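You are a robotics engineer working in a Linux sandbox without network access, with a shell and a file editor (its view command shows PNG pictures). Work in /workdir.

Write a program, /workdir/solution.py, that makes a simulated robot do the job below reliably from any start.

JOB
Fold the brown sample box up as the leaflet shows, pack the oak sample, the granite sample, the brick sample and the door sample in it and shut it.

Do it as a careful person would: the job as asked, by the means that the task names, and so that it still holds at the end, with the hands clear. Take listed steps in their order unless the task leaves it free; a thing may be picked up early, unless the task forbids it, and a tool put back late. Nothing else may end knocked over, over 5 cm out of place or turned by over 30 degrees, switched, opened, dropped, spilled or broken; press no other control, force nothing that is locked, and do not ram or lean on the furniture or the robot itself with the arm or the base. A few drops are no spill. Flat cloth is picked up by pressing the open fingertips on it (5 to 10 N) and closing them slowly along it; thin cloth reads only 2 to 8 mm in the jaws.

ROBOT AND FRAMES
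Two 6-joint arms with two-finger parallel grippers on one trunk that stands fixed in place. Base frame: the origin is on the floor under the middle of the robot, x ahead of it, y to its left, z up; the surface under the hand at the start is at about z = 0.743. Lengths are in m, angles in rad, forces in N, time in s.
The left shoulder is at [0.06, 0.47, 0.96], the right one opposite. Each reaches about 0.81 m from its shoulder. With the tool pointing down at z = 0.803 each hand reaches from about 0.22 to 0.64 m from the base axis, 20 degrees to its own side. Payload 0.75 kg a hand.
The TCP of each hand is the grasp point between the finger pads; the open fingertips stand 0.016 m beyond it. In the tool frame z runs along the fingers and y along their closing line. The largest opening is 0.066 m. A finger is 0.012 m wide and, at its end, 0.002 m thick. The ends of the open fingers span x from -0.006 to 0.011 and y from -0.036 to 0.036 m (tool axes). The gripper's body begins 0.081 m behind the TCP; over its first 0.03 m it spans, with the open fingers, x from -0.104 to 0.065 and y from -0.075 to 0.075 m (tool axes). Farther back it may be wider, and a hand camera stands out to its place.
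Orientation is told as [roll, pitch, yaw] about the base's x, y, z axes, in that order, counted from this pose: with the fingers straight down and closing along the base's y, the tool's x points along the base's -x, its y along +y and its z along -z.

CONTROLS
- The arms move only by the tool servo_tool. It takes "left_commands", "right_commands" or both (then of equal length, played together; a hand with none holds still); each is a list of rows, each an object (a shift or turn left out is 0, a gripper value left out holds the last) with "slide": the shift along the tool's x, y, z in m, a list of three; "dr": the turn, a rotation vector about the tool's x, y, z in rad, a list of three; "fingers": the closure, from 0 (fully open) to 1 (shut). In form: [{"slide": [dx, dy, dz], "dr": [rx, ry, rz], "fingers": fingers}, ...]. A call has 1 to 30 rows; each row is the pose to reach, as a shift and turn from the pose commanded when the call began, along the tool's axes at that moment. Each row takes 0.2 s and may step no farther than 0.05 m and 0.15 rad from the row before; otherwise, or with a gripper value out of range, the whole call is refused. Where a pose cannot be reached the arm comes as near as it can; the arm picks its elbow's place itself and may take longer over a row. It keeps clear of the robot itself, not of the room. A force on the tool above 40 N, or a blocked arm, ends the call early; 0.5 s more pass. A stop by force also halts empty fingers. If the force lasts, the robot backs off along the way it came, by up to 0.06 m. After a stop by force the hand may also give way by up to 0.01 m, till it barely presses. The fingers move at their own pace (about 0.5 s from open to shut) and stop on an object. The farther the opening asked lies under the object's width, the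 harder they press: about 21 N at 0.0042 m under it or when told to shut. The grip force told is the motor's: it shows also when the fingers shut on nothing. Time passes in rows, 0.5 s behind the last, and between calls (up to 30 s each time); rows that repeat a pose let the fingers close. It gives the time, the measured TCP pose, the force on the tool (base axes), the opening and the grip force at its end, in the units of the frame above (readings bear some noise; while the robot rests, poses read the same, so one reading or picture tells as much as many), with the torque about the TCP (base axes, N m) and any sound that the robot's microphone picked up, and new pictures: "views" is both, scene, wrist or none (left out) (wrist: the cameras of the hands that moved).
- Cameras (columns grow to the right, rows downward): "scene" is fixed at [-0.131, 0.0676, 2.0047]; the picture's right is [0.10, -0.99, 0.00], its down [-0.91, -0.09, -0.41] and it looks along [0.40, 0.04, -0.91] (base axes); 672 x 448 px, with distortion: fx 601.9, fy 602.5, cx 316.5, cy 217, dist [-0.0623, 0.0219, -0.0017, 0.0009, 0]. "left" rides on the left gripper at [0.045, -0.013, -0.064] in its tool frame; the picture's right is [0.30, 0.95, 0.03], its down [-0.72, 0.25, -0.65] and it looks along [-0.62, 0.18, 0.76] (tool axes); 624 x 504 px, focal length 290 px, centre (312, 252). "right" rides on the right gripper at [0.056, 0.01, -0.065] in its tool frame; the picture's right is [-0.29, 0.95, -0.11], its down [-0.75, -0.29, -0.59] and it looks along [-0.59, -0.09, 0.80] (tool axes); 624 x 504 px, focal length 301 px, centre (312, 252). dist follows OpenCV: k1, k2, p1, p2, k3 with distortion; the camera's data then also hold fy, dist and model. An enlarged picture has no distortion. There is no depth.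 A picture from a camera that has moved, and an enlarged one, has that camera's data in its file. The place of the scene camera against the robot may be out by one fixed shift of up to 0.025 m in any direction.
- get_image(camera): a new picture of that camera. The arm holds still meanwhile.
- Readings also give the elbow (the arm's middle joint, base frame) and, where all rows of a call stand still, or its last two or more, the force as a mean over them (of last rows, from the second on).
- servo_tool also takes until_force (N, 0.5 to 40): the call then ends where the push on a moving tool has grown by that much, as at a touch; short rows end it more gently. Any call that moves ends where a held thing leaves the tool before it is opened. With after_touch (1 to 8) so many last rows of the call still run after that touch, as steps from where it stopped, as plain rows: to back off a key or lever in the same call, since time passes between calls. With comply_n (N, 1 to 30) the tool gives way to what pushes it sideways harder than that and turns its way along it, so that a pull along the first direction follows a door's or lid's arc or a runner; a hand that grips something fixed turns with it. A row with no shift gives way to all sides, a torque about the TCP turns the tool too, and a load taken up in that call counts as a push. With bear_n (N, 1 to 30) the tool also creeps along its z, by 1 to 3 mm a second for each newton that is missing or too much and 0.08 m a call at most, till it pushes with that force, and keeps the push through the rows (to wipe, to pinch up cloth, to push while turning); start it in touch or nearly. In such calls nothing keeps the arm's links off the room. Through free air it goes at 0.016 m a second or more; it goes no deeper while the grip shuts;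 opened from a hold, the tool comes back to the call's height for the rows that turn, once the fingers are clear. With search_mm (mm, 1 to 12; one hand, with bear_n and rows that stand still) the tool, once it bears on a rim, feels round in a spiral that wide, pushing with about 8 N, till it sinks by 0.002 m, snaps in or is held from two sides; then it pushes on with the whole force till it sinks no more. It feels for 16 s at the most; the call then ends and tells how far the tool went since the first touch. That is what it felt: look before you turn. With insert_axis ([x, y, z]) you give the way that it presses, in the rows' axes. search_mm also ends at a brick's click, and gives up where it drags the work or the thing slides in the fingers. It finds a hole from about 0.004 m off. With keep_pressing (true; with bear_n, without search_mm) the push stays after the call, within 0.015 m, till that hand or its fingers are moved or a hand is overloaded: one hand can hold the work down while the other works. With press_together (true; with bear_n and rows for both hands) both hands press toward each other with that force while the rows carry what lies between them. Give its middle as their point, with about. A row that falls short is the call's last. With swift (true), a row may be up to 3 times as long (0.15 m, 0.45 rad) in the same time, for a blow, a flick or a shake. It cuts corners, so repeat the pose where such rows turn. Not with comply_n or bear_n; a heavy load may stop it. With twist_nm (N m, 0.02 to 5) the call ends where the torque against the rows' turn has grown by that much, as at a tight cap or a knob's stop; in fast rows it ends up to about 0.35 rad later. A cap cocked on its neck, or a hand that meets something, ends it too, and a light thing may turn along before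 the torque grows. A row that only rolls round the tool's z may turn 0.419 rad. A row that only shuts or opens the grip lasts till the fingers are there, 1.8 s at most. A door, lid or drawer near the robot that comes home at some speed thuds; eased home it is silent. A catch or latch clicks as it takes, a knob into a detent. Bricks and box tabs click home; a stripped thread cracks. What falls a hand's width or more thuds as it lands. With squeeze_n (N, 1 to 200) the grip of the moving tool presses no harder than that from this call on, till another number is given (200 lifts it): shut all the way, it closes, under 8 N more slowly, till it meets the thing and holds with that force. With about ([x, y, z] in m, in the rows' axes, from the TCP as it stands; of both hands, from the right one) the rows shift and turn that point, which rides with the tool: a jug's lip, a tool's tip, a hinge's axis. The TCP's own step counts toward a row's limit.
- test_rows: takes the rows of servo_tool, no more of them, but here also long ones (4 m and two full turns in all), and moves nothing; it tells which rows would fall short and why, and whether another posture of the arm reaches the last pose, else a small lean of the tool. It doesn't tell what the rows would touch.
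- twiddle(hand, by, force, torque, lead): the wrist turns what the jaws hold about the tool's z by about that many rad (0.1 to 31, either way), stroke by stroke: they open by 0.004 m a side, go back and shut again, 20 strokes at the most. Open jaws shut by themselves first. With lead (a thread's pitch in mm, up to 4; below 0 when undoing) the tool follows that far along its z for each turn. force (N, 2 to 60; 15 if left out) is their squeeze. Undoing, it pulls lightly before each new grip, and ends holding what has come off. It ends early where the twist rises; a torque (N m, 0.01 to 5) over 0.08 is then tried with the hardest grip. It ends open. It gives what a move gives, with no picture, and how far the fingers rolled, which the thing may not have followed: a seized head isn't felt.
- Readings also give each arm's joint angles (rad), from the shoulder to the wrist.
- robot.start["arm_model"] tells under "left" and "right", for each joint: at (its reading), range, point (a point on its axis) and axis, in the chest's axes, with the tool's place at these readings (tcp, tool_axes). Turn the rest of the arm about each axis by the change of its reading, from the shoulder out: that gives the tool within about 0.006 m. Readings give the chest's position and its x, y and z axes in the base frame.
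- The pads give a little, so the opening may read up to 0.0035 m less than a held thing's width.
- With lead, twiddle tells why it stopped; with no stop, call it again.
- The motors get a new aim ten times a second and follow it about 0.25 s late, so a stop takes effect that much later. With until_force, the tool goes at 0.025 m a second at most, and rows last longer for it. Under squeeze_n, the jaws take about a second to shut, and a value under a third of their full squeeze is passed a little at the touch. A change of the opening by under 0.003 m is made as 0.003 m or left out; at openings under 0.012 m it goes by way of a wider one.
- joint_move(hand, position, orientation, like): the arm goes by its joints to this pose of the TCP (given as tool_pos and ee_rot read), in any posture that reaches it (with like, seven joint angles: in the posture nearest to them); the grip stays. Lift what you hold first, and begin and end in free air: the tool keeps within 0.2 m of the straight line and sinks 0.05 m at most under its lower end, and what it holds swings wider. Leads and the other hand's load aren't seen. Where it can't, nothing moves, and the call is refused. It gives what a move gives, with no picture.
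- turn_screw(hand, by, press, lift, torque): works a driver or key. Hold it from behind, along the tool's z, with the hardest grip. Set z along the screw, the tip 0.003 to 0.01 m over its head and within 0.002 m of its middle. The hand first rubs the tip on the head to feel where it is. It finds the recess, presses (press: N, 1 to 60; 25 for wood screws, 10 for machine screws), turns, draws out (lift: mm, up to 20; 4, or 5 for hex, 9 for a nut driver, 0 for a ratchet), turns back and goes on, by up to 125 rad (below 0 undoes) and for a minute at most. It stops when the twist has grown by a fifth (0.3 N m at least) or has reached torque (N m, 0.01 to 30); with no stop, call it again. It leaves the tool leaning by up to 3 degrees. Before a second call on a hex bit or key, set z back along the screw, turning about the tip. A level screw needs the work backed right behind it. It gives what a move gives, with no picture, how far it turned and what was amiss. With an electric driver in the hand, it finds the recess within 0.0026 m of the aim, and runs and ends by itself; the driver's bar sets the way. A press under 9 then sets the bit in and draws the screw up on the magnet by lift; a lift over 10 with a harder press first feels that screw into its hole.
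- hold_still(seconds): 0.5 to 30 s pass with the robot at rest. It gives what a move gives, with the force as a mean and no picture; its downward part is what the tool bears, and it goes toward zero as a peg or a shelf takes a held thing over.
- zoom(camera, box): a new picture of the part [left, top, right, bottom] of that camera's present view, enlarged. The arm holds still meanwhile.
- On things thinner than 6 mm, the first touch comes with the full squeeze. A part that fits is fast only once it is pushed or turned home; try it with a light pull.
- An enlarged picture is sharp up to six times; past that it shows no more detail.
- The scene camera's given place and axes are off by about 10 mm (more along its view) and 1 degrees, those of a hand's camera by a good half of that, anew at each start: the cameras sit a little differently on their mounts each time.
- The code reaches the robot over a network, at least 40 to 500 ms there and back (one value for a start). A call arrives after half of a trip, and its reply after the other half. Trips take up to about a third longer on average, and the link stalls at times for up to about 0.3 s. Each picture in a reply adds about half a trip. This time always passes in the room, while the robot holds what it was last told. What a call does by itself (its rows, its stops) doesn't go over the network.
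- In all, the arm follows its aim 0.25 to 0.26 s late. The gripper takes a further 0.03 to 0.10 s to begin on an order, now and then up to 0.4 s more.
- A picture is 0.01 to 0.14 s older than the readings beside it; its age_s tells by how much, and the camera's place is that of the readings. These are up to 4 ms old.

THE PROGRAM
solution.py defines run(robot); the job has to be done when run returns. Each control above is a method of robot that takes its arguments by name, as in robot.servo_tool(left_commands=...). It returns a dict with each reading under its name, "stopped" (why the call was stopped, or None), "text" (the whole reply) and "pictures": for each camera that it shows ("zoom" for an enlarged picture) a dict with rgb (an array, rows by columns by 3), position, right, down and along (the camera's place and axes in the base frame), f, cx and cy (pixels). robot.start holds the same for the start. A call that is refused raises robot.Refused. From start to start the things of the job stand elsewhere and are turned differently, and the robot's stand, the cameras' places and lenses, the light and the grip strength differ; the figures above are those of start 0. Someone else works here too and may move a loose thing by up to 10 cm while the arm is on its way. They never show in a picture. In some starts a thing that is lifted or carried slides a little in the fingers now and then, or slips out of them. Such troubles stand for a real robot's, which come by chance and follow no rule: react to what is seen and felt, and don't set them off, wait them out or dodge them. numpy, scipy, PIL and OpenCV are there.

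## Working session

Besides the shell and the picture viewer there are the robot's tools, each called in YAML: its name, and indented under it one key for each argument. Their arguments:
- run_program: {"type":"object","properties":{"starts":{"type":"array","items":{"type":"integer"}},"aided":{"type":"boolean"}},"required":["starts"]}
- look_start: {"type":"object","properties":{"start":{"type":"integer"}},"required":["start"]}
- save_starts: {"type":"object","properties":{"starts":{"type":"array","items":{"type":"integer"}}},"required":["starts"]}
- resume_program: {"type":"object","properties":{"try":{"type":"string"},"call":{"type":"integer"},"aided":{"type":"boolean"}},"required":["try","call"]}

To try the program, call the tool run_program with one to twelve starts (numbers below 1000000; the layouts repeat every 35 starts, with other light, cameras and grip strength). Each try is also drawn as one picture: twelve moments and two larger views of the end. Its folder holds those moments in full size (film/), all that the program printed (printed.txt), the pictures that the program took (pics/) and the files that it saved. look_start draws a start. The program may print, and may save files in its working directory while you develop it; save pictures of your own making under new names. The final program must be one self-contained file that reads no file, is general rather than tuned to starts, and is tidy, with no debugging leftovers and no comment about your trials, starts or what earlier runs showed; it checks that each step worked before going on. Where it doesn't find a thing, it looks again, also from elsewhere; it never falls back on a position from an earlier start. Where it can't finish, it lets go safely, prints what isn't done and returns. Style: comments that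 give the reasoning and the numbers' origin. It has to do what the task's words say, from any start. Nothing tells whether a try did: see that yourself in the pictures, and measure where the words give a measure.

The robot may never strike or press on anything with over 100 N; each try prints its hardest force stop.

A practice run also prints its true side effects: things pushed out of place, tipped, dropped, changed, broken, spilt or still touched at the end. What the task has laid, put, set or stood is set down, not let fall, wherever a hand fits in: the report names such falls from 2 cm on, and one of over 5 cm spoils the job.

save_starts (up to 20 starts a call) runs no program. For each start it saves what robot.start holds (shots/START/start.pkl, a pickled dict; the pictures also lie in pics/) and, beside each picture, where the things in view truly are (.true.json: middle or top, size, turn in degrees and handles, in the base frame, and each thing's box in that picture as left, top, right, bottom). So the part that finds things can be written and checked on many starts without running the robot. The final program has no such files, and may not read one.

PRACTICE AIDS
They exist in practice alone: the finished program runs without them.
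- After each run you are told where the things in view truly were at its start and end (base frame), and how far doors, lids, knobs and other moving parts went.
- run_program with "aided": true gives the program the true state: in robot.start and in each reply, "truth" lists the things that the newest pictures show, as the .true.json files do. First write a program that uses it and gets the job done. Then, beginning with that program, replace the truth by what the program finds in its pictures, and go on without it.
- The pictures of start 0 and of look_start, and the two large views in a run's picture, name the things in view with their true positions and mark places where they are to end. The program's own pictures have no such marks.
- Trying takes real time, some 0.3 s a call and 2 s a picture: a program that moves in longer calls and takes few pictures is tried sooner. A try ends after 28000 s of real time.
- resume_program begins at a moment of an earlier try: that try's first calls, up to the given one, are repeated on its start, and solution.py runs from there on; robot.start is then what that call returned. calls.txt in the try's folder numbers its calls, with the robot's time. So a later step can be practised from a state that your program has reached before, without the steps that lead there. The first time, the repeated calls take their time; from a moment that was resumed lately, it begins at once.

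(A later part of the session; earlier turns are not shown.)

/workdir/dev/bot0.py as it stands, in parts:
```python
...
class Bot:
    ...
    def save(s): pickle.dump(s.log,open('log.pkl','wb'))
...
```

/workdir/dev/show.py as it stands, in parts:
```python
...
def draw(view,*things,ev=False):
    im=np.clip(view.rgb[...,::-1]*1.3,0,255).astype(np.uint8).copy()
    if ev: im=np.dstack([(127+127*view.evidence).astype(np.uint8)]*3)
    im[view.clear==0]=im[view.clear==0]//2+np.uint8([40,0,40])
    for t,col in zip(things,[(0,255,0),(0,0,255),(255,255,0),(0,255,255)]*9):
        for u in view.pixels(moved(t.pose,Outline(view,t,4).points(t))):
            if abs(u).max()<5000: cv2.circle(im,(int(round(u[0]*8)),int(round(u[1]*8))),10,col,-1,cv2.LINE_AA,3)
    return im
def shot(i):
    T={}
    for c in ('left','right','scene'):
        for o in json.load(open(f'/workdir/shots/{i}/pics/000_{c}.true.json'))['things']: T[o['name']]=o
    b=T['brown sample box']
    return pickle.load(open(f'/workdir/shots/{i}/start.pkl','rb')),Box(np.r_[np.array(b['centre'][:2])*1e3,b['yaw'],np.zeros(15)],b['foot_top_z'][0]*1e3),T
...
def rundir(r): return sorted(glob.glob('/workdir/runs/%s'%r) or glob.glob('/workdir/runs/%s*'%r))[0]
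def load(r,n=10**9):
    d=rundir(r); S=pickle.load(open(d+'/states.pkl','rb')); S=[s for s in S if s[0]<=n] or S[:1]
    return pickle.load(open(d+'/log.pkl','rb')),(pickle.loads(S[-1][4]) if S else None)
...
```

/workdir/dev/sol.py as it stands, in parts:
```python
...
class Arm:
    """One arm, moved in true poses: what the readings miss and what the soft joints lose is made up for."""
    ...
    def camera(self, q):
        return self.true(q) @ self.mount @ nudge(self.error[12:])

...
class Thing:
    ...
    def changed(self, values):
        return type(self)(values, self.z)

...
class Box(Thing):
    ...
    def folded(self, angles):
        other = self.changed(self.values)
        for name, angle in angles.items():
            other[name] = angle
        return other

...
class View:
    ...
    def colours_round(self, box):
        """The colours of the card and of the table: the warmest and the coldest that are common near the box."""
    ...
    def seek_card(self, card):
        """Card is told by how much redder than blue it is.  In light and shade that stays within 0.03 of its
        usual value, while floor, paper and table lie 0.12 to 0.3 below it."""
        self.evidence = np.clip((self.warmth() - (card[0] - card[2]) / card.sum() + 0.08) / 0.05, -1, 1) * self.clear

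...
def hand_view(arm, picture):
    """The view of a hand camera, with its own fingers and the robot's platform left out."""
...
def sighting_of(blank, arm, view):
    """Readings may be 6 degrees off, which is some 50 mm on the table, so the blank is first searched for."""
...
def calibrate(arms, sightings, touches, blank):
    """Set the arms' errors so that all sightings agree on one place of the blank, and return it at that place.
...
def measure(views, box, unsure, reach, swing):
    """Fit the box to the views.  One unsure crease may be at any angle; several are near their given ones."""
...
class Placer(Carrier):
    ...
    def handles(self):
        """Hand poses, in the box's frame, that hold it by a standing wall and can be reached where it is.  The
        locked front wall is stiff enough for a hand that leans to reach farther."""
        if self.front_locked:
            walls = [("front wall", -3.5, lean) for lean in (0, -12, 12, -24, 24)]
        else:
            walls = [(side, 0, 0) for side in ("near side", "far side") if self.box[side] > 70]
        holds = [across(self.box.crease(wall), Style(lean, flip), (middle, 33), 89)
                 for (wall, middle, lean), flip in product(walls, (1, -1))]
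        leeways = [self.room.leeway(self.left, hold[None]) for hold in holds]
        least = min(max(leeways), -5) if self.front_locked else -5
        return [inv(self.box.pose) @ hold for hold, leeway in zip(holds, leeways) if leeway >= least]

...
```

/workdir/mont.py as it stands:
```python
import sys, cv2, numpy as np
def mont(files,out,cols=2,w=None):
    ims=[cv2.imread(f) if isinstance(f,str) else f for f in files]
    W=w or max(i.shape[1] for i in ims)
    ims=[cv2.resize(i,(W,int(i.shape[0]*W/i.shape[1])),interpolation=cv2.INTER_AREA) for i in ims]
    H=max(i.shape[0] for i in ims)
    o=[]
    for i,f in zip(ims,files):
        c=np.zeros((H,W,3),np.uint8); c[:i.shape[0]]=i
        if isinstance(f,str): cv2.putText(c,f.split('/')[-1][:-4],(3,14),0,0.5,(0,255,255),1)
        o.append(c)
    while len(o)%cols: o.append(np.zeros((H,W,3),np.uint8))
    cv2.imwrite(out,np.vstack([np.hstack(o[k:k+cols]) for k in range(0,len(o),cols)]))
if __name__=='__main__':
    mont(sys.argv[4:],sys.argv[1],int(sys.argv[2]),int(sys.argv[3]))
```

```bash
cd /workdir; cat src/p4_vision.py
```

```text
# ----------------------------------------------------------------------------------------------------------- vision

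# One open finger in the hand's frame, with some margin, as it shows in the hand cameras.
FINGER = np.array([(x, y, z) for half, thick, z in ((10, 5, 3), (29, 22, -60))
                   for x in (3 - half, 3 + half) for y in (-2.5, thick)], float)
# The robot's platform, from the pictures and from where the robot refuses to go: front edge, top and underside.
PLATFORM_FRONT, PLATFORM_TOP, PLATFORM_UNDER = 173.0, 837.0, 785.0


class View:
    """A picture and where it was taken.  `evidence` tells for each pixel whether it shows the thing sought (1),
    something else (-1) or nothing of use (0)."""

    def __init__(self, picture, eye):
        self.lens = {key: value for key, value in picture.items() if key != "rgb"}
        self.eye = eye
        # The added 6 grey levels keep the colour of nearly black pixels from being noise.
        self.rgb = cv2.GaussianBlur(np.asarray(picture["rgb"], np.float32), (0, 0), 0.7) + 6
        self.clear = np.pad(np.ones(np.subtract(self.rgb.shape[:2], 4), np.float32), 2)
        self.evidence = np.zeros_like(self.clear)

    def pixels(self, points):
        P = (points - self.eye[:3, 3]) @ self.eye[:3, :3]
        x, y = (P[..., k] / np.maximum(P[..., 2], 3) for k in (0, 1))
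        if self.lens.get("dist") is not None:
            k1, k2, p1, p2, k3 = self.lens["dist"]
            r = np.minimum(x * x + y * y, 2)
            gain = 1 + r * (k1 + r * (k2 + r * k3))
            x, y = x * gain + 2 * p1 * x * y + p2 * (r + 2 * x * x), y * gain + p1 * (r + 2 * y * y) + 2 * p2 * x * y
        f = self.lens["f"]
        return np.stack([self.lens["cx"] + f * x, self.lens["cy"] + self.lens.get("fy", f) * y], -1) - 0.5

    def value(self, image, points):
        """An image's values where the points show; its border stands for everything beyond it."""
        uv = np.clip(self.pixels(points) + 0.5, 0, np.array(image.shape[1::-1]) - 1).astype(int)
        return image[uv[..., 1], uv[..., 0]]

    def covered_by(self, solid):
        return cv2.fillConvexPoly(np.zeros_like(self.clear), cv2.convexHull(self.pixels(solid).astype(np.int32)), 1)

    def hide(self, solid):
        self.clear *= 1 - self.covered_by(solid)

    def rays(self):
        """The direction in which each pixel looks, distortion aside."""
        rows, columns = np.indices(self.clear.shape) + 0.5
        return np.dstack([columns - self.lens["cx"], rows - self.lens["cy"],
                          np.full(rows.shape, self.lens["f"])]) @ self.eye[:3, :3].T

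    def hide_platform(self):
        rays = self.rays()
        reach = (PLATFORM_TOP - self.eye[2, 3]) / np.minimum(rays[..., 2], -1e-3)
        self.clear[self.eye[0, 3] + reach * rays[..., 0] < PLATFORM_FRONT] = 0

    def warmth(self):
        return (self.rgb[..., 0] - self.rgb[..., 2]) / self.rgb.sum(-1)

    def colours_round(self, box):
        """The colours of the card and of the table: the warmest and the coldest that are common near the box."""
        around = moved(box.pose, grid(range(-180, 181, 10), range(-220, 341, 10), [CARD]))
        around = around[self.value(self.clear, around) > 0]
        if len(around) < 100:
            raise Setback("the box is out of sight")
        colours = self.value(self.rgb, around)[np.argsort(self.value(self.warmth(), around))]
        return [np.median(colours[int(a * len(colours)):int(b * len(colours))], 0)
                for a, b in ((0.8, 0.9), (0.02, 0.1))]

    def seek_card(self, card):
        """Card is told by how much redder than blue it is.  In light and shade that stays within 0.03 of its
        usual value, while floor, paper and table lie 0.12 to 0.3 below it."""
        self.evidence = np.clip((self.warmth() - (card[0] - card[2]) / card.sum() + 0.08) / 0.05, -1, 1) * self.clear

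    def seek_samples(self, table, z):
        """Against the table's colour, oak and brick are 0.9 or more redder and the door 0.3 greener, in logarithms
        of the channels' ratios.  The grey granite is told by its speckles, which are under 6 mm wide."""
        def disc(mm):
            size = 2 * int(mm * self.lens["f"] / (self.eye[2, 3] - z) / 2) + 1
            return cv2.getStructuringElement(cv2.MORPH_ELLIPSE, (size, size))

        tint, light = np.log(self.rgb / table), np.log(self.rgb.sum(-1) + 200)  # The 200 tame the grain in shadow.
        speckle = cv2.morphologyEx(light, cv2.MORPH_CLOSE, disc(6)) - cv2.morphologyEx(light, cv2.MORPH_OPEN, disc(6))
        unlike = np.maximum.reduce([tint @ (1, 0, -1) / 0.6, tint @ (-0.5, 1, -0.5) / 0.18, speckle / 0.11])
        unlike = cv2.morphologyEx(unlike.astype(np.float32) * self.clear, cv2.MORPH_CLOSE, disc(12))
        self.evidence = np.clip(2.5 * (unlike - 1), -1, 1) * self.clear


class Outline:
    """Points on the outline that a thing shows to a camera, each bound to the edge on which it lies."""

    def __init__(self, view, thing, spacing):
        solids, eye = thing.solids(), moved(inv(thing.pose), view.eye[:3, 3])
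        corners = np.concatenate(solids)
        # The thing is cast from the camera on the table, which works for corners behind the lens as well.
        cast = eye[:2] + (corners[:, :2] - eye[:2]) * (eye[2] / np.maximum(eye[2] - corners[:, 2:], 5))
        covered, first, found = np.zeros((1600, 1600), np.uint8), 0, []
        for solid in solids:
            hull = first + cv2.convexHull(cast[first:first + len(solid)].astype(np.float32), returnPoints=False)[:, 0]
            cv2.fillConvexPoly(covered, np.round(cast[hull] + 800).astype(np.int32), 1)
            for a, b in zip(hull, np.roll(hull, -1)):
                n = int(min(norm(corners[b] - corners[a]), norm(cast[b] - cast[a])) / spacing + 0.3)
                found += [(a, b, (k + 0.5) / n) for k in range(n)]
            first += len(solid)
        a, b, share = np.array(found).T
        a, b, share = a.astype(int), b.astype(int), share[:, None]
        outward = unit(cast[b] - cast[a]) @ [[0, -1], [1, 0]]
        free = np.ones(len(a), bool)
        for gap in (1.8, 5):  # The slits between panels are narrower than 5 mm and do not count.
            x, y = np.clip(cast[a] + share * (cast[b] - cast[a]) + gap * outward + 800.5, 0, 1599).astype(int).T
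            free &= covered[y, x] == 0
        self.a, self.b, self.share = a[free], b[free], share[free]
        self.outward = np.pad(outward[free], ((0, 0), (0, 1)))

    def points(self, thing):
        corners = np.concatenate(thing.solids())
        return corners[self.a] + self.share * (corners[self.b] - corners[self.a])


def match(views, thing, places, margin):
    """For each place, the length of outline that has the thing inside and none of it outside, at this margin,
    less the length of which that is not so."""
    total = np.zeros(len(places))
    for view in views:
        outline = Outline(view, thing, 1.5 * margin)
        points, step = outline.points(thing), margin * outline.outward
        for k in range(0, len(places), 2000):
            T = lying(places[k:k + 2000], thing.z)
            inside, outside = (view.value(view.evidence, moved(T, points + d)) for d in (-step, step))
            total[k:k + 2000] += 1.5 * margin * np.minimum(inside, -outside).sum(1)
    return total


def search(views, thing, reach, swing, step, turn_step):
    """The thing at its best place within reach (mm) and swing (degrees) of its present one."""
    def both_ways(most, by):
        return by * np.arange(-round(most / by), round(most / by) + 1)

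    places = thing.values[:3] + grid(both_ways(reach, step), both_ways(reach, step), both_ways(swing, turn_step))
    return thing.changed(np.r_[places[match(views, thing, places, step).argmax()], thing.values[3:]])


def edges_near(view, points, outward, reach):
    """Where the evidence falls off within reach (pixels) of each outline point: the pixel, the edge's normal, and
    whether the point is in sight and whether an edge was found."""
    at = view.pixels(points)
    along = unit(view.pixels(points + 0.1 * np.cross(Z, outward)) - at)
    normal = view.pixels(points + 0.1 * outward) - at
    normal = unit(normal - along * (normal * along).sum(1, keepdims=True))
    steps = np.arange(-reach - 3, reach + 3.1, 0.5)
    line = at[:, None] + steps[:, None] * normal[:, None]
    profile, clear = (ndimage.map_coordinates(image, [line[..., 1], line[..., 0]], order=1)
                      for image in (view.evidence, view.clear))
    fall = np.minimum(profile[:, :-12], -profile[:, 12:])
    crosses = (profile[:, 6:-6] > 0) & (profile[:, 7:-5] <= 0)
    best = (fall * crosses * (1 - 0.5 * (steps[6:-6] / reach) ** 2)).argmax(1)
    each = np.arange(len(best))
    before, after = profile[each, best + 6], profile[each, best + 7]
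    offset = steps[best + 6] + 0.5 * np.clip(before / np.maximum(before - after, 1e-6), 0, 1)
    in_sight = clear[:, len(steps) // 2 - 6:len(steps) // 2 + 7].min(1) > 0.5
    return at + offset[:, None] * normal, normal, in_sight, in_sight & ((fall * crosses)[each, best] > 0.25)


Fit = namedtuple("Fit", "thing eyes information points share")


def refine(views, thing, freedom, eye_freedom, reaches=(12, 8, 5, 3)):
    """Fit the thing's values and the cameras' poses to the edges in the pictures.  The freedoms tell how far
    each may well be off.  The result tells how many outline points, and which share of them, lie on an edge."""
    n, eyes = len(thing.values), [view.eye for view in views]
    sigma = np.maximum(np.r_[freedom, np.tile(np.repeat(eye_freedom, 3), len(views))], 1e-6)
    x = np.zeros(len(sigma))
    for reach in reaches:
        now = thing.changed(thing.values + x[:n])
        varied = [now.changed(now.values + 0.01 * e) for e in np.eye(n)]
        slopes, misses, sighted = [], [], 0
        for k, view in enumerate(views):
            own = slice(n + 6 * k, n + 6 * k + 6)
            view.eye = eyes[k] @ nudge(x[own])
            outline = Outline(view, now, 4)
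            points = moved(now.pose, outline.points(now))
            edge, normal, in_sight, found = edges_near(view, points, outline.outward @ now.pose[:3, :3].T, reach)
            at, slope = view.pixels(points), np.zeros((len(points), len(x)))
            for j, other in enumerate(varied):
                slope[:, j] = ((view.pixels(moved(other.pose, outline.points(other))) - at) * normal).sum(1) / 0.01
            for j, e in enumerate(np.eye(6)):
                view.eye = eyes[k] @ nudge(x[own] + 1e-4 * e)
                slope[:, own.start + j] = ((view.pixels(points) - at) * normal).sum(1) / 1e-4
            view.eye = eyes[k]
            slopes.append(slope[found])
            misses.append(((edge - at) * normal).sum(1)[found])
            sighted += in_sight.sum()
        J, miss, step = np.concatenate(slopes), np.concatenate(misses), np.zeros(len(x))
        for scale in np.geomspace(reach, max(0.8, reach / 6), 6):  # Edges of other things lose their weight.
            weight = 1 / (1 + ((miss - J @ step) / scale) ** 2) ** 2
            information = J.T @ (J * weight[:, None]) + np.diag(sigma ** -2)
            step = np.linalg.solve(information, J.T @ (weight * miss) - x / sigma ** 2)
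        x += step
    good = int((abs(miss - J @ step) < 1.5).sum())
    return Fit(thing.changed(thing.values + x[:n]), [eye @ nudge(v) for eye, v in zip(eyes, x[n:].reshape(-1, 6))],
               information, good, good / max(sighted, 1))
```

```bash
cd /workdir; python3 - <<'E'
from PIL import Image
ns=[215,217,240,242,245,254,256,258,261]
W=Image.new('RGB',(3*468,3*378))
for i,n in enumerate(ns):
    W.paste(Image.open(f'runs/080_start30/pics/{n:03d}_left.png').convert('RGB').resize((468,378)),(i%3*468,i//3*378))
W.save('tmp/o.png')
E
cat src/p5_finding.py | sed -n 1,140p; cat dev/show.py
```

```text
def hand_view(arm, picture):
    """The view of a hand camera, with its own fingers and the robot's platform left out."""
    q = posture(arm.side, camera_pose(picture) @ inv(arm.mount))
    view = View(picture, arm.camera(q))
    for side in (-1, 1):
        view.hide(moved(arm.true(q), (FINGER + arm.opening() / 2 * Y) * (1, side, 1)))
    view.hide_platform()
    return view


# A hand camera's view of the flat blank: the joint readings, the camera's pose in the blank's frame as the
# picture alone tells it, and the matrix that weighs an error of that pose.
Sighting = namedtuple("Sighting", "arm q view eye weight")


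def sighting_of(blank, arm, view):
    """Readings may be 6 degrees off, which is some 50 mm on the table, so the blank is first searched for."""
    view.seek_card(view.colours_round(blank)[0])
    near = search([view], search([view], blank, 80, 12, 8, 3), 12, 4, 3, 1)
    fit = refine([view], near, 0 * near.values, (30, 0.1), reaches=(24, 16, 12, 8, 5, 3))
    if fit.points < 60 or fit.share < 0.7:
        return None
    # However well the picture fits, the arm's model is good to about 0.5 mm and 0.002 rad only.
    doubt = inv(fit.information[-6:, -6:]) + np.diag(np.repeat((0.5, 0.002), 3)) ** 2
    q = posture(arm.side, camera_pose(view.lens) @ inv(arm.mount))
    return Sighting(arm, q, view, inv(fit.thing.pose) @ fit.eyes[0], np.linalg.cholesky(inv(doubt)).T)


def calibrate(arms, sightings, touches, blank):
    """Set the arms' errors so that all sightings agree on one place of the blank, and return it at that place.
    Those that do not agree are struck out.  Touches are joint readings of the first arm with its fingertips on
    the blank."""
    def misfit(x):
        for arm, error in zip(arms, x[4:].reshape(len(arms), -1)):
            arm.error = error
        off = [inv(lying(x[:3], x[3]) @ s.eye) @ s.arm.camera(s.q) for s in sightings]
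        seen = [s.weight @ np.r_[E[:3, 3], cv2.Rodrigues(E[:3, :3])[0][:, 0]] for s, E in zip(sightings, off)]
        felt = [(arms[0].true(q)[2, 3] - x[3] - CARD) / 0.3 for q in touches]
        return np.concatenate(seen + [felt, x[4:] / size[4:]])

    size = np.r_[20, 20, 2, 20, np.tile(Arm.ERROR_SIZE, len(arms))]
    x = np.concatenate([blank.values[:3], [blank.z]] + [arm.error for arm in arms])
    x = least_squares(misfit, x, x_scale=size, loss="soft_l1", f_scale=3, ftol=1e-3, max_nfev=40).x
    off = abs(misfit(x))[:6 * len(sightings)]
    if off.max() > 9:  # Good sightings of a blank that lies still agree to some 5 times their doubt.
        del sightings[off.argmax() // 6]
        return calibrate(arms, sightings, touches, blank)
    return Box(np.r_[x[:3], blank.values[3:]], x[3])


def contrast(view, part):
    """The length of a panel's outline that shows as a change of shade, less some for that which does not."""
    outline = Outline(view, part, 3)
    sides = [moved(part.pose, outline.points(part) + d * outline.outward) for d in (-1.5, 1.5)]
    change = norm(np.log(view.value(view.rgb, sides[0]) / view.value(view.rgb, sides[1])), axis=1)
    return 3 * (np.minimum(change / 0.25, 1) - 0.45) @ view.value(view.clear, sides[1])


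def measure(views, box, unsure, reach, swing):
    """Fit the box to the views.  One unsure crease may be at any angle; several are near their given ones."""
    def agreement(other, name):
        return (match(views, other, other.values[None, :3], 2.5)[0]
                + sum(contrast(view, other.part(name)) for view in views))

    def fitted(other, reaches):
        # Any folded crease may have given a little, but a new angle is taken only if it shows to 1 degree.
        fit = refine(views, other, np.r_[5, 5, 2, 6 * (abs(other.values[3:]) > 3)], (1, 0.003), reaches)
        unclear = np.diag(inv(fit.information))[3:len(other.values)] > 1
        fit.thing.values[3:][unclear] = other.values[3:][unclear]
        return fit

    box = search(views, box, reach, swing, 7 + reach / 40, 2 + swing / 30)
    for near in (len(unsure) > 1, True):
        box = fitted(search(views, box, 15, 4, 2.5, 0.8), (20, 10, 4)).thing
        for name in unsure:
            least = -12 if name.endswith("ear") else 0
            angles = np.maximum(box[name] + np.arange(-8, 8.1), least) if near else np.arange(least, 130, 3)
            box = max((box.folded({name: angle}) for angle in angles), key=lambda other: agreement(other, name))
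    return fitted(box, (4, 3))


def in_place(view, box):
    """The share of the box's outline in sight that is within 7 mm of where it should be."""
    outline = Outline(view, box, 4)
    inside, outside = (view.value(view.evidence, moved(box.pose, outline.points(box) + d * outline.outward))
                       for d in (-7, 7))
    return (np.sum((inside > 0) & (outside < 0)) + 5) / (np.count_nonzero(inside * outside) + 5)


def lid_rise(views, box):
    """By how many degrees a nearly shut lid rises toward the front.  That hardly shows in the outline, so it is
    the angle at which the print on the lid agrees best between two views, a shift of up to 8 mm aside."""
    def print_in(view, points):
        shade = np.log(view.value(view.rgb[..., 0], points))
        clear = cv2.erode(view.value(view.clear, points), np.ones((9, 9)))
        return clear * np.clip(cv2.GaussianBlur(shade, (0, 0), 1) - cv2.GaussianBlur(shade, (0, 0), 3), -0.1, 0.1)

    def agreement(rise):
        points = moved(box.pose @ box.folded({"back wall": 89, "lid": 91 - rise}).frames()["lid"], on_lid)
        first, second = (print_in(view, points) for view in views[-2:])
        return cv2.matchTemplate(first, second[8:-8, 8:-8], cv2.TM_CCORR_NORMED).max()

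    on_lid = grid(range(-85, 85), range(142, 282), [0]).reshape(170, 140, 3)
    return max(range(-8, 36), key=agreement)


def find_leaflet(views, z):
    """The leaflet is where its white margins, its four dark brown drawings and the table before it agree best
    with the pictures.  Its points are given as (up the sheet, to the left)."""
    white = np.r_[grid([7], range(-195, 196, 30)), grid(range(30, 291, 37), (-199, 199)),
                  grid((20, 50, 85, 182), (-180, -60, 92))]
    brown = np.concatenate([at + grid((-12, 12), (-20, 20)) for at in ((58, 148), (52, 24), (50, -124), (215, 148))])
    sheet = np.r_[white, brown] @ [unit(np.array([LEAFLET_BACK, 0, LEAFLET_UP])), Y]
    points = np.r_[sheet, grid([-9], range(-195, 196, 30), [0])]
    pattern = np.arange(len(points)) < len(white)

    def agreement(places):
        # However the pictures are exposed, paper is by far the brightest in blue, so that is correlated.  The
        # cube keeps a partial fit, one drawing to the side, from counting for much.
        at, total = moved(lying(places, z), points), 0
        for view in views:
            seen, blue = view.value(view.clear, at), view.value(view.rgb[..., 2], at)
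            count = seen.sum(1, keepdims=True) + 1e-6
            a, b = (seen * (x - (seen * x).sum(1, keepdims=True) / count) for x in (blue, pattern))
            total += count[:, 0] * ((a * b).sum(1) / (norm(a, axis=1) * norm(b, axis=1) + 50)) ** 3
        return total

    places = grid(range(380, 850, 15), range(-100, 600, 15), range(-45, 46, 5))
    for step in (6, 2, 0):
        score = np.concatenate([agreement(part) for part in np.array_split(places, 10)])
        places = places[score.argmax()] + step * grid(range(-3, 4), range(-3, 4), np.arange(-3, 4) / 3)
    return Leaflet(places[0], z), score.max() / len(points)


def fit_sample(views, at, z, size):
    """Fit a sample of about this size that lies within about 15 mm of a point."""
    tries = [search(views, Sample([*at, yaw, *size], z), 16, 0, 4, 1) for yaw in range(0, 180, 15)]
    best = max(tries, key=lambda sample: match(views, sample, sample.values[None, :3], 4)[0])
    return refine(views, best, (8, 8, 8, 6, 4, 0.3), (1.5, 0.002), reaches=(10, 6, 4))

import sys; sys.path[:0]=['/workdir/dev','/workdir']
from sol import *; import pickle, json, glob, time
from mont import mont
np.set_printoptions(precision=1,suppress=True,linewidth=220)
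def draw(view,*things,ev=False):
    im=np.clip(view.rgb[...,::-1]*1.3,0,255).astype(np.uint8).copy()
    if ev: im=np.dstack([(127+127*view.evidence).astype(np.uint8)]*3)
    im[view.clear==0]=im[view.clear==0]//2+np.uint8([40,0,40])
    for t,col in zip(things,[(0,255,0),(0,0,255),(255,255,0),(0,255,255)]*9):
        for u in view.pixels(moved(t.pose,Outline(view,t,4).points(t))):
            if abs(u).max()<5000: cv2.circle(im,(int(round(u[0]*8)),int(round(u[1]*8))),10,col,-1,cv2.LINE_AA,3)
    return im
def shot(i):
    T={}
    for c in ('left','right','scene'):
        for o in json.load(open(f'/workdir/shots/{i}/pics/000_{c}.true.json'))['things']: T[o['name']]=o
    b=T['brown sample box']
    return pickle.load(open(f'/workdir/shots/{i}/start.pkl','rb')),Box(np.r_[np.array(b['centre'][:2])*1e3,b['yaw'],np.zeros(15)],b['foot_top_z'][0]*1e3),T
def samples_of(T,z): return [Sample([*np.array(o['centre'][:2])*1e3,o['yaw'],*np.array(o['size'])*1e3],z) for n,o in T.items() if n.endswith('sample') and 'goal' not in n]
import harness
def rundir(r): return sorted(glob.glob('/workdir/runs/%s'%r) or glob.glob('/workdir/runs/%s*'%r))[0]
def load(r,n=10**9):
    d=rundir(r); S=pickle.load(open(d+'/states.pkl','rb')); S=[s for s in S if s[0]<=n] or S[:1]
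    return pickle.load(open(d+'/log.pkl','rb')),(pickle.loads(S[-1][4]) if S else None)
def pics(r,L):
    """log number -> (camera, picture)"""
    d=rundir(r); J={}
    for f in sorted(glob.glob(d+'/pics/*.png')):
        if '/000_' not in f: J.setdefault(f.split('_')[-1][:-4],[]).append(f)
    out={}
    for c,fs in J.items():
        fs.sort(key=lambda f:int(f.split('/')[-1].split('_')[0])); es=[e for e in L if c in e['pictures']]
        for e,f in zip(es[::-1],fs[::-1]) if len(fs)>=len(es) else zip(es,fs): out[e['n']]=(c,e['pictures'][c],f)
    return out
def view_at(L,J,PP,n):
    c,p,f=PP[n]; p=dict(p,rgb=cv2.imread(f)[...,::-1]); a=getattr(J,c); a.reply=[e for e in L if e['n']<=n and 'left_opening' in e][-1]; return hand_view(a,p)
```

View /workdir/tmp/o.png

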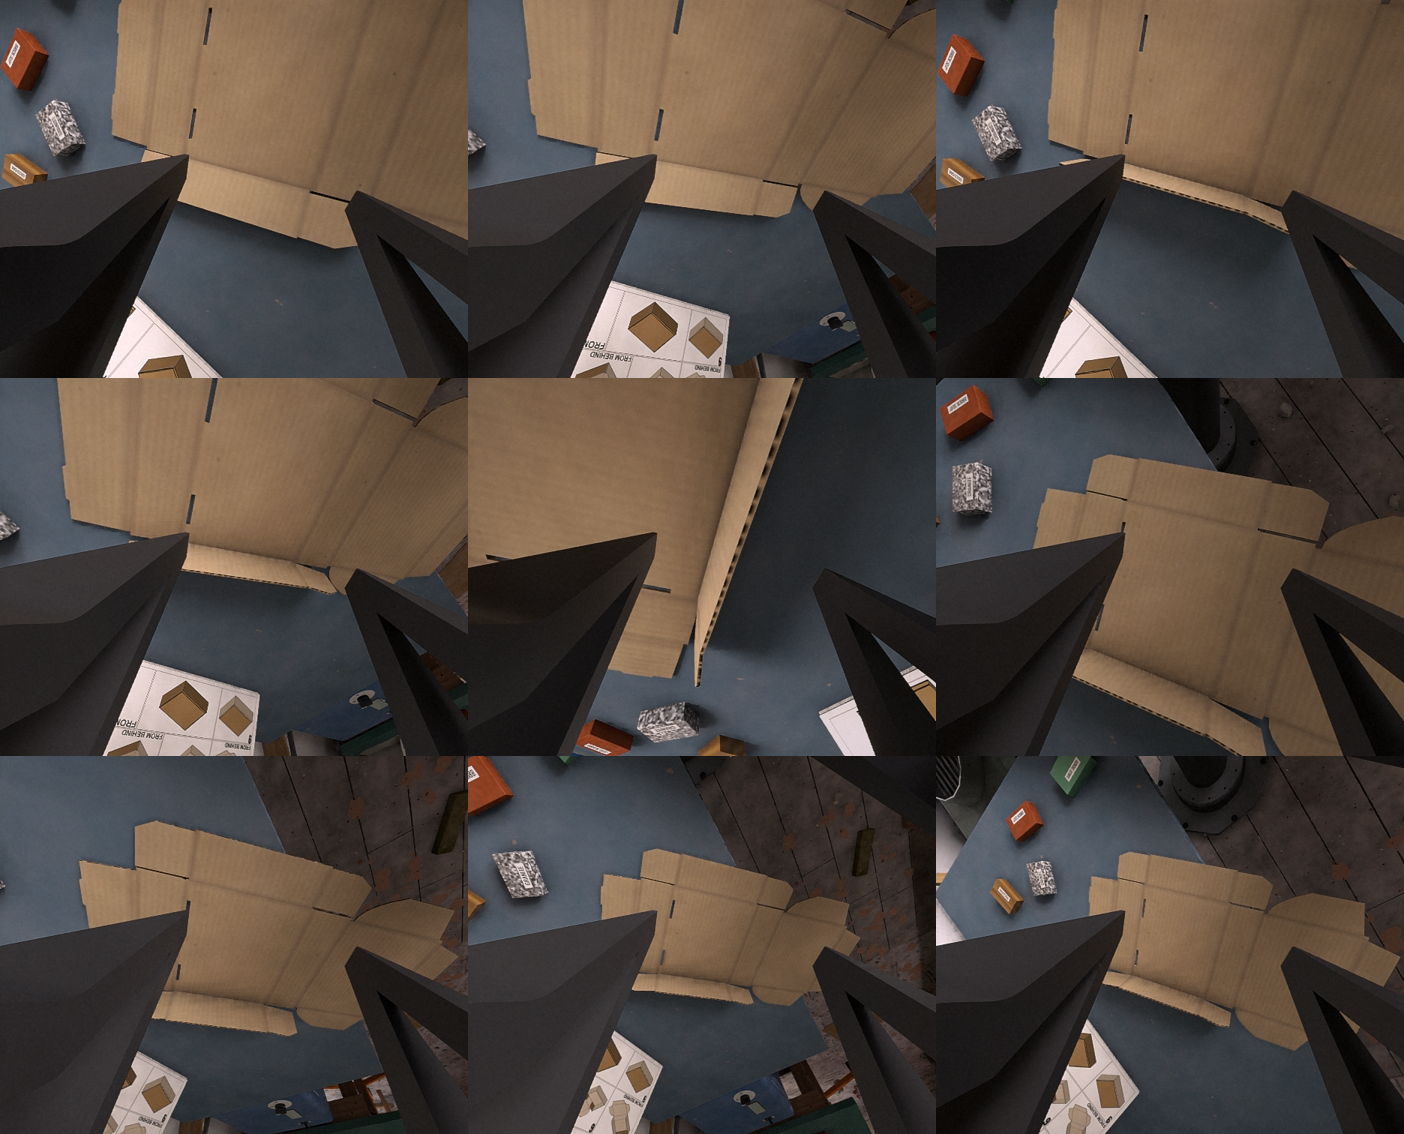

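save_starts:
  starts: [30]

```text
shots/30: start.pkl, pics/000_scene.true.json, pics/000_right.true.json, pics/000_left.true.json
```

```bash
cd /workdir; cat runs/080_start30/pics/254_left.json; echo; cat src/p6_room.py; sed -n 1,60p src/p2_arm.py
```

```text
{"position": [0.4445, 0.3066, 1.0119], "right": [-0.3511, 0.8801, -0.3198], "down": [0.9324, 0.3602, -0.0323], "along": [0.0867, -0.3096, -0.9469], "f": 295.7, "cx": 312.0, "cy": 252.0, "age_s": 0.124}
# --------------------------------------------------------------------------------------------------------- planning

# Joint ranges to plan in: short of the stops, of a stretched elbow and of a straight wrist, which flips.
EASY_LOW, EASY_HIGH = np.array([-2.9, -1.7, -1.05, -2.4, 0.2, -2.9]), np.array([2.9, 1.15, 1.47, 2.4, 2.1, 2.9])
# A step can be done with the hand leaning along the crease, and with either finger outermost.
Style = namedtuple("Style", "lean flip")
Choice = namedtuple("Choice", "place style leeway")


def across(crease, style, point, direction, offset=0.0, along=0.0):
    """The pose of a hand that closes across a crease.  Seen along the crease, the hand stands in this direction
    from its fingertips, and the point lies offset from the middle between them, toward the smaller angles."""
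    back, out = np.array([cos(direction), 0, sin(direction)]), np.array([sin(direction), 0, -cos(direction)])
    return crease @ hand_pose(np.array([point[0], along, point[1]]) - offset * out,
                              -back * cos(style.lean) - Y * sin(style.lean), style.flip * out)


def slant(poses):
    return np.degrees(np.arccos(np.clip(-poses[..., 2, 2], -1, 1)))


def sweep(make, keys, n=8):
    """Ways made from rows of values, with n even steps from each row to the next."""
    rows = [keys[0]] + [row for a, b in zip(keys, keys[1:]) for row in np.linspace(a, b, n + 1)[1:]]
    return [make(*row) for row in rows]


def forearm(arm, poses):
    """For each hand pose, where the elbow is and which way the forearm runs from it."""
    elbow = SHOULDER[arm.side] + Rotation.from_euler("ZY", posture(arm.side, poses)[:, :2]).apply(UPPER_ARM)
    return elbow[:, None], unit(poses[:, :3, 3] - HAND * poses[:, :3, 2] - elbow)[:, None]


def forearm_gap(arm, poses, points):
    """For each hand pose, how far its set of points is from the forearm, which is some 70 mm thick."""
    elbow, along = forearm(arm, poses)
    points = points - elbow
    return norm(points - along * np.clip((points * along).sum(-1, keepdims=True), 0, FOREARM), axis=-1).min(-1) - 35


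def balls(arm, poses):
    """For each hand pose, the middles of balls that make up the hand and the forearm."""
    elbow, along = forearm(arm, poses)
    return np.concatenate([moved(poses, HAND_BALLS), elbow + along * np.arange(100, FOREARM, 35)[:, None]], 1)


def body_gap(points):
    """How far points are, at least, from the robot's platform and from the arms' feet on it.  What stands too
    high under the platform jams there, so height counts fourfold."""
    x, y, z = np.moveaxis(points, -1, 0)
    from_axis = np.hypot(x - SHOULDER["left"][0], abs(y) - SHOULDER["left"][1])
    return np.minimum(np.maximum(x - PLATFORM_FRONT, np.maximum(z - PLATFORM_TOP, 4 * (PLATFORM_UNDER - z))),
                      np.maximum(from_axis - 120, abs(z - 910) - 90))


def hull_of(points):
    return cv2.convexHull(points[:, :2].astype(np.float32))[:, 0].astype(float)


def depth_in(hull, points):
    """How far points are within a convex outline, seen from above."""
    inward = unit(np.roll(hull, -1, 0) - hull) @ [[0, 1], [-1, 0]]
    return (points[..., :2] @ inward.T - (hull * inward).sum(1)).min(-1)


def yielding(leeway):
    """Card gives way where it brushes against something, so the room that it lacks counts half."""
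    return np.maximum(leeway, leeway / 2)


class Room:
    """What the hands and the box have to keep clear of, and how far the table is known to reach."""

    def __init__(self, blank):
        # The blank's rim may stand out a little over the table's edge.
        self.z, self.samples, self.ground = blank.z, [], 0.9 * blank.corners()[:, :2] + 0.1 * blank.values[:2]
        self.bears(self.ground)
        # Till it is found, the leaflet is taken to stand right behind the blank.
        self.leaflet = Leaflet([*moved(blank.pose, 165 * X)[:2], blank.values[2]], blank.z)

    def bears(self, points):
        """The table is convex, so it reaches at least round all that has been seen to stand on it."""
        self.ground = hull_of(np.r_[self.ground, points[:, :2]])

    def footing(self, points):
        return depth_in(self.ground, points)

    def gap(self, points):
        """How far points are, at least, from the robot's body, the leaflet and the samples."""
        x, y, z = np.moveaxis(moved(inv(self.leaflet.pose), points), -1, 0)
        before = (z * LEAFLET_BACK - x * LEAFLET_UP) / np.hypot(LEAFLET_BACK, LEAFLET_UP)
        gaps = [body_gap(points), np.maximum(before, np.maximum(abs(y) - LEAFLET_HALF, z - LEAFLET_UP))]
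        for sample in self.samples:
            x, y, z = np.moveaxis(abs(moved(inv(sample.pose), points)) - sample.values[3:] * (0.5, 0.5, 1), -1, 0)
            gaps.append(np.maximum(x, np.maximum(y, z)))
        return np.minimum.reduce(gaps)

    def leeway(self, arm, poses):
        """By how much a row of hand poses, or each of a stack of such rows, could be off before the hand comes
        within 10 mm of something or a joint leaves its easy range.  A radian counts as 150 mm."""
        q = posture(arm.side, poses) - arm.error[:6]
        swing = abs(np.diff(q, axis=-2)).max((-1, -2), initial=0)
        joints = np.minimum(np.minimum(q - EASY_LOW, EASY_HIGH - q).min((-1, -2)), 1.8 - swing)
        points = moved(poses, HAND_OUTLINE)
        on_table = points[..., 2:, 2].min((-1, -2)) < self.z + 2
        # The robot stops a hand 15 mm from its body, and goes by the readings in that.
        near_body = hand_pose((260, SHOULDER[arm.side][1] / 2, PLATFORM_TOP))
        misread = chain(arm.side, arm.joints(near_body))[0] @ inv(near_body)
        away = poses[..., None, :3, 3] - near_body[:3, 3]
        gap = np.minimum(self.gap(points), body_gap(moved(misread, points - away) + away) - 10)
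        return np.minimum(150 * joints, gap.min((-1, -2)) - 10) - 100 * on_table

    def standing(self, places, points):
        """The like for points of the box, in its own frame, with the box at these places."""
        bottom, points = (moved(lying(places, self.z), p) for p in (PANELS["bottom"].pieces[0], points))
        return np.minimum(yielding(self.gap(points).min(-1) - 8), self.footing(bottom).min(-1) + 10)

    def choose(self, arm, box, plan, leans, other_leeway, places):
        """The place of the box and the style that leave a step the most leeway, and that leeway.  Beyond 15 mm
        more is no better; then it counts not to lean the hand and not to move the box, or not far.  Further needs
        are told by other_leeway(box's pose, hand's poses), which is asked only where it can matter."""
        def worth(leeway):
            return min(3 * leeway, leeway, 15)

        def rim(corners):
            return moved(local, np.linspace(corners[:-2:2], corners[2::2], 3, endpoint=False).reshape(-1, 3))

        def some(ways):
            return [ways[k] for k in sorted(set(np.linspace(0, len(ways) - 1, 13).round().astype(int)))]

        here, local, shape = box.values[:3], inv(box.pose), box.corners()
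        lifted = {k: rim(way.box) for k, way in enumerate(some(plan(box, Style(0, 1)))) if way.box is not None}
        places = np.r_[[here], places]
        room = np.minimum.reduce([self.standing(places, points) for points in [rim(shape), *lifted.values()]])
        for share in (0.25, 0.5, 0.75):  # The way there may be as tight as the present place.
            passing = self.standing(here + share * (places - here), rim(shape))
            room -= 100 * (passing < min(passing[0], 0) - 1)
        keep = (room > -8) | (np.arange(len(room)) == 0)
        places, room, options = places[keep], room[keep], []
        boxes = lying(places, self.z)
        effort = np.r_[0, 9 + 0.02 * norm((places - here)[1:] * (1, 1, 5), axis=1)]
        for style in map(Style._make, product(leans, (1, -1))):
            ways = some(plan(box, style))
            poses = boxes[:, None] @ local @ np.array([way.pose for way in ways])
            pressing = moved(poses[:, [way.press > 0 for way in ways]], HAND_OUTLINE[:2])
            leeways = np.minimum.reduce(
                [room, self.leeway(arm, poses), self.footing(pressing).min((-1, -2), initial=99)]
                + [yielding(forearm_gap(arm, poses[:, k], moved(boxes, points))) for k, points in lifted.items()])
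            options += zip(leeways, effort + 0.35 * abs(style.lean), places, poses, repeat(style))
        best, most = None, -np.inf
        for leeway, cost, place, poses, style in sorted(options, key=lambda option: option[1] - worth(option[0])):
            if worth(leeway) - cost <= most or best and leeway < -20:
                break
            leeway = min(leeway, other_leeway(lying(place, self.z), poses))
            if worth(leeway) - cost > most:
                best, most = Choice(place, style, leeway), worth(leeway) - cost
        return best
# ------------------------------------------------------------------------------------------------------------- arms

# Link lengths and joint ranges as robot.start["arm_model"] tells them.  The joints are counted here as waist,
# shoulder, elbow, forearm roll, wrist pitch and wrist roll, all zero with the forearm and the hand level.
SHOULDER = {"left": np.array([60, 469.8, 960]), "right": np.array([60, -470.2, 960])}
UPPER_ARM, FOREARM, HAND = np.array([59.55, 0, 300]), 300.0, 215.74
TIP_BEYOND_TCP, WIDEST = 16.0, 66.0
LOWEST = np.array([-3.054, -1.815, -1.536, -3.054, -1.832, -3.054])
HIGHEST = np.array([3.054, 1.221, 1.536, 3.054, 2.199, 3.054])
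HAND_LEVEL = np.array([[0, 0, 1.0], [0, 1, 0], [-1, 0, 0]])
HAND_DOWN = np.diag([-1.0, 1, -1])
# The hand's outline in its own frame: the open fingers, their rail, what stands out to either side, the wrist.
HAND_OUTLINE = np.concatenate([grid([0], (-36, 36), [0]), grid((-24, 24), (-50, 50), [-60]),
                               grid((-22, 22), (-75, 75), (-88, -127)), grid([65], (-25, 25), (-78, -127)),
                               grid([-104], (-22, 22), (-115, -150)), grid((-35, 35), (-35, 35), (-170, -245))])
# The same as balls, for the gap between the two arms.
BALL = 33.0
HAND_BALLS = np.concatenate([grid([0], [0], range(-245, -30, 30)), grid([0], (-50, -25, 25, 50), [-105]),
                             grid((25, 45), [0], [-100]), grid((-30, -55, -85), [0], [-132])])
# How the soft joints follow, from commands compared with readings: their stiffness (N m/rad), their droop under
# the arm's weight (rad/N m) and the lag that friction leaves (rad, the shoulder's growing with its load).
STIFFNESS = np.array([43, 265, 227, 78, 37, 10.4])
DROOP = np.array([0, 2.1, 2.5, 9, 3, 0]) / 1e3
FRICTION, FRICTION_BY_LOAD = np.array([2, 3.7, 7, 2.5, 3.7, 3]) / 1e3, np.array([0, 1.15, 0, 0, 0, 0]) / 1e3

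# One point of a hand's way: its pose, its opening (None: as it is), how hard it is to press down and, if it has
# lifted a large part of the box there, the box's corners.
Way = namedtuple("Way", "pose width press box", defaults=(None, 0.0, None))


def chain(side, q):
    """The hand's pose, and a point on each joint's axis and that axis."""
    waist = rotation(Z * q[0])
    upper = waist @ rotation(Y * q[1])
    fore = upper @ rotation(Y * q[2]) @ rotation(X * q[3])
    hand = fore @ rotation(Y * q[4]) @ rotation(X * q[5])
    shoulder = SHOULDER[side]
    elbow = shoulder + upper @ UPPER_ARM
    wrist = elbow + FOREARM * fore[:, 0]
    return (pose(hand @ HAND_LEVEL, wrist + HAND * hand[:, 0]),
            np.array([shoulder, shoulder, elbow, wrist, wrist, wrist]),
            np.array([Z, waist[:, 1], waist[:, 1], fore[:, 0], fore[:, 1], hand[:, 0]]))


def posture(side, T):
    """Joint angles for a pose or a stack of poses, elbow up.  Out of reach, the arm comes out stretched."""
    wrist = T[..., :3, 3] - HAND * T[..., :3, 2] - SHOULDER[side]
    upper, kink = norm(UPPER_ARM), np.arctan2(UPPER_ARM[0], UPPER_ARM[2])
    far = np.clip(norm(wrist, axis=-1), 50, upper + FOREARM - 1)
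    waist = np.arctan2(wrist[..., 1], wrist[..., 0])
    shoulder = (np.arctan2(norm(wrist[..., :2], axis=-1), wrist[..., 2]) - kink
                - np.arccos((upper ** 2 + far ** 2 - FOREARM ** 2) / (2 * upper * far)))
    elbow = np.pi / 2 + kink - np.arccos((upper ** 2 + FOREARM ** 2 - far ** 2) / (2 * upper * FOREARM))
    fore = Rotation.from_euler("ZY", np.stack([waist, shoulder + elbow], -1).reshape(-1, 2)).inv().as_matrix()
    M = fore.reshape(waist.shape + (3, 3)) @ T[..., :3, :3] @ HAND_LEVEL.T
    return np.stack([waist, shoulder, elbow, np.arctan2(M[..., 1, 0], -M[..., 2, 0]),
                     np.arccos(np.clip(M[..., 0, 0], -1, 1)), np.arctan2(M[..., 0, 1], M[..., 0, 2])], -1)


def loads(side, q):
```

```bash
cd /workdir; cat > dev/replay.py <<'E'
from show import *
def picture(d,f):
    p=json.load(open(f'{d}/pics/{f}.json')); p['rgb']=cv2.imread(f'{d}/pics/{f}.png')[...,::-1]; return p
def names(d): return sorted((f.split('/')[-1][:-4] for f in glob.glob(d+'/pics/*.png')),key=lambda s:int(s.split('_')[0]))
def setup(run,start):
    d=rundir(run); S,B,T=shot(start)
    R=SimpleNamespace(start=S); A={s:Arm(R,s) for s in ('left','right')}
    si=[]; box=B
    for f in [f for f in names(d) if not f.startswith('000') and 'scene' not in f][:19]:
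        a=A[f.split('_')[1]]; s=sighting_of(box,a,hand_view(a,picture(d,f)))
        if s: si.append(s); box=calibrate(list(dict.fromkeys(s.arm for s in si)),si,[],box)
        else: print('no sighting',f)
    for s in si: s.view.eye=s.arm.camera(s.q)
    for a in A.values(): a.card_colour,a.table_colour=np.median([s.view.colours_round(box) for s in si if s.arm is a],0)
    return d,A,box,B
E
cat > dev/d.py <<'E'
from replay import *
d,A,box,B=setup('080_start30',30); L=A['left']
print(box.values[:3],box.z,B.values[:3],B.z,L.card_colour)
def V(n):
    v=hand_view(L,picture(d,f'{n:03d}_left')); v.seek_card(L.card_colour); return v
b=box.changed(np.r_[np.array([498,244,8])+box.values[:3]-B.values[:3],box.values[3:]]).folded({'far side':86.6})
ims=[]
for ns in ([254,256],[254,256,258,261]):
    vs=[V(n) for n in ns]
    f=measure(vs,b,[],130,30); print(f.points,f.share,f.thing.values)
for v in vs: ims+= [draw(v,f.thing),draw(v,f.thing,ev=True)]
cv2.imwrite('/workdir/tmp/o.png',np.vstack([np.hstack(ims[k:k+2]) for k in (0,2,6)]))
E
./py dev/d.py
```

```text
no sighting 013_left
no sighting 021_left
no sighting 024_left
no sighting 046_right
no sighting 052_right
no sighting 063_right
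no sighting 077_left
[484.7 169.2 -11.5] 743.7210010486241 [486. 172. -11.] 745.0 [123.2  97.9  74.5]
254 0.5746606334841629 [498.  242.1   7.7   0.    0.    0.    0.   -0.   -0.    0.   87.1   0.   -0.   -0.   -0.   -0.    0.   -0. ]
573 0.5770392749244713 [498.3 242.    7.8   0.    0.    0.    0.   -0.    0.    0.   86.4  -0.   -0.   -0.   -0.   -0.    0.   -0. ]
```

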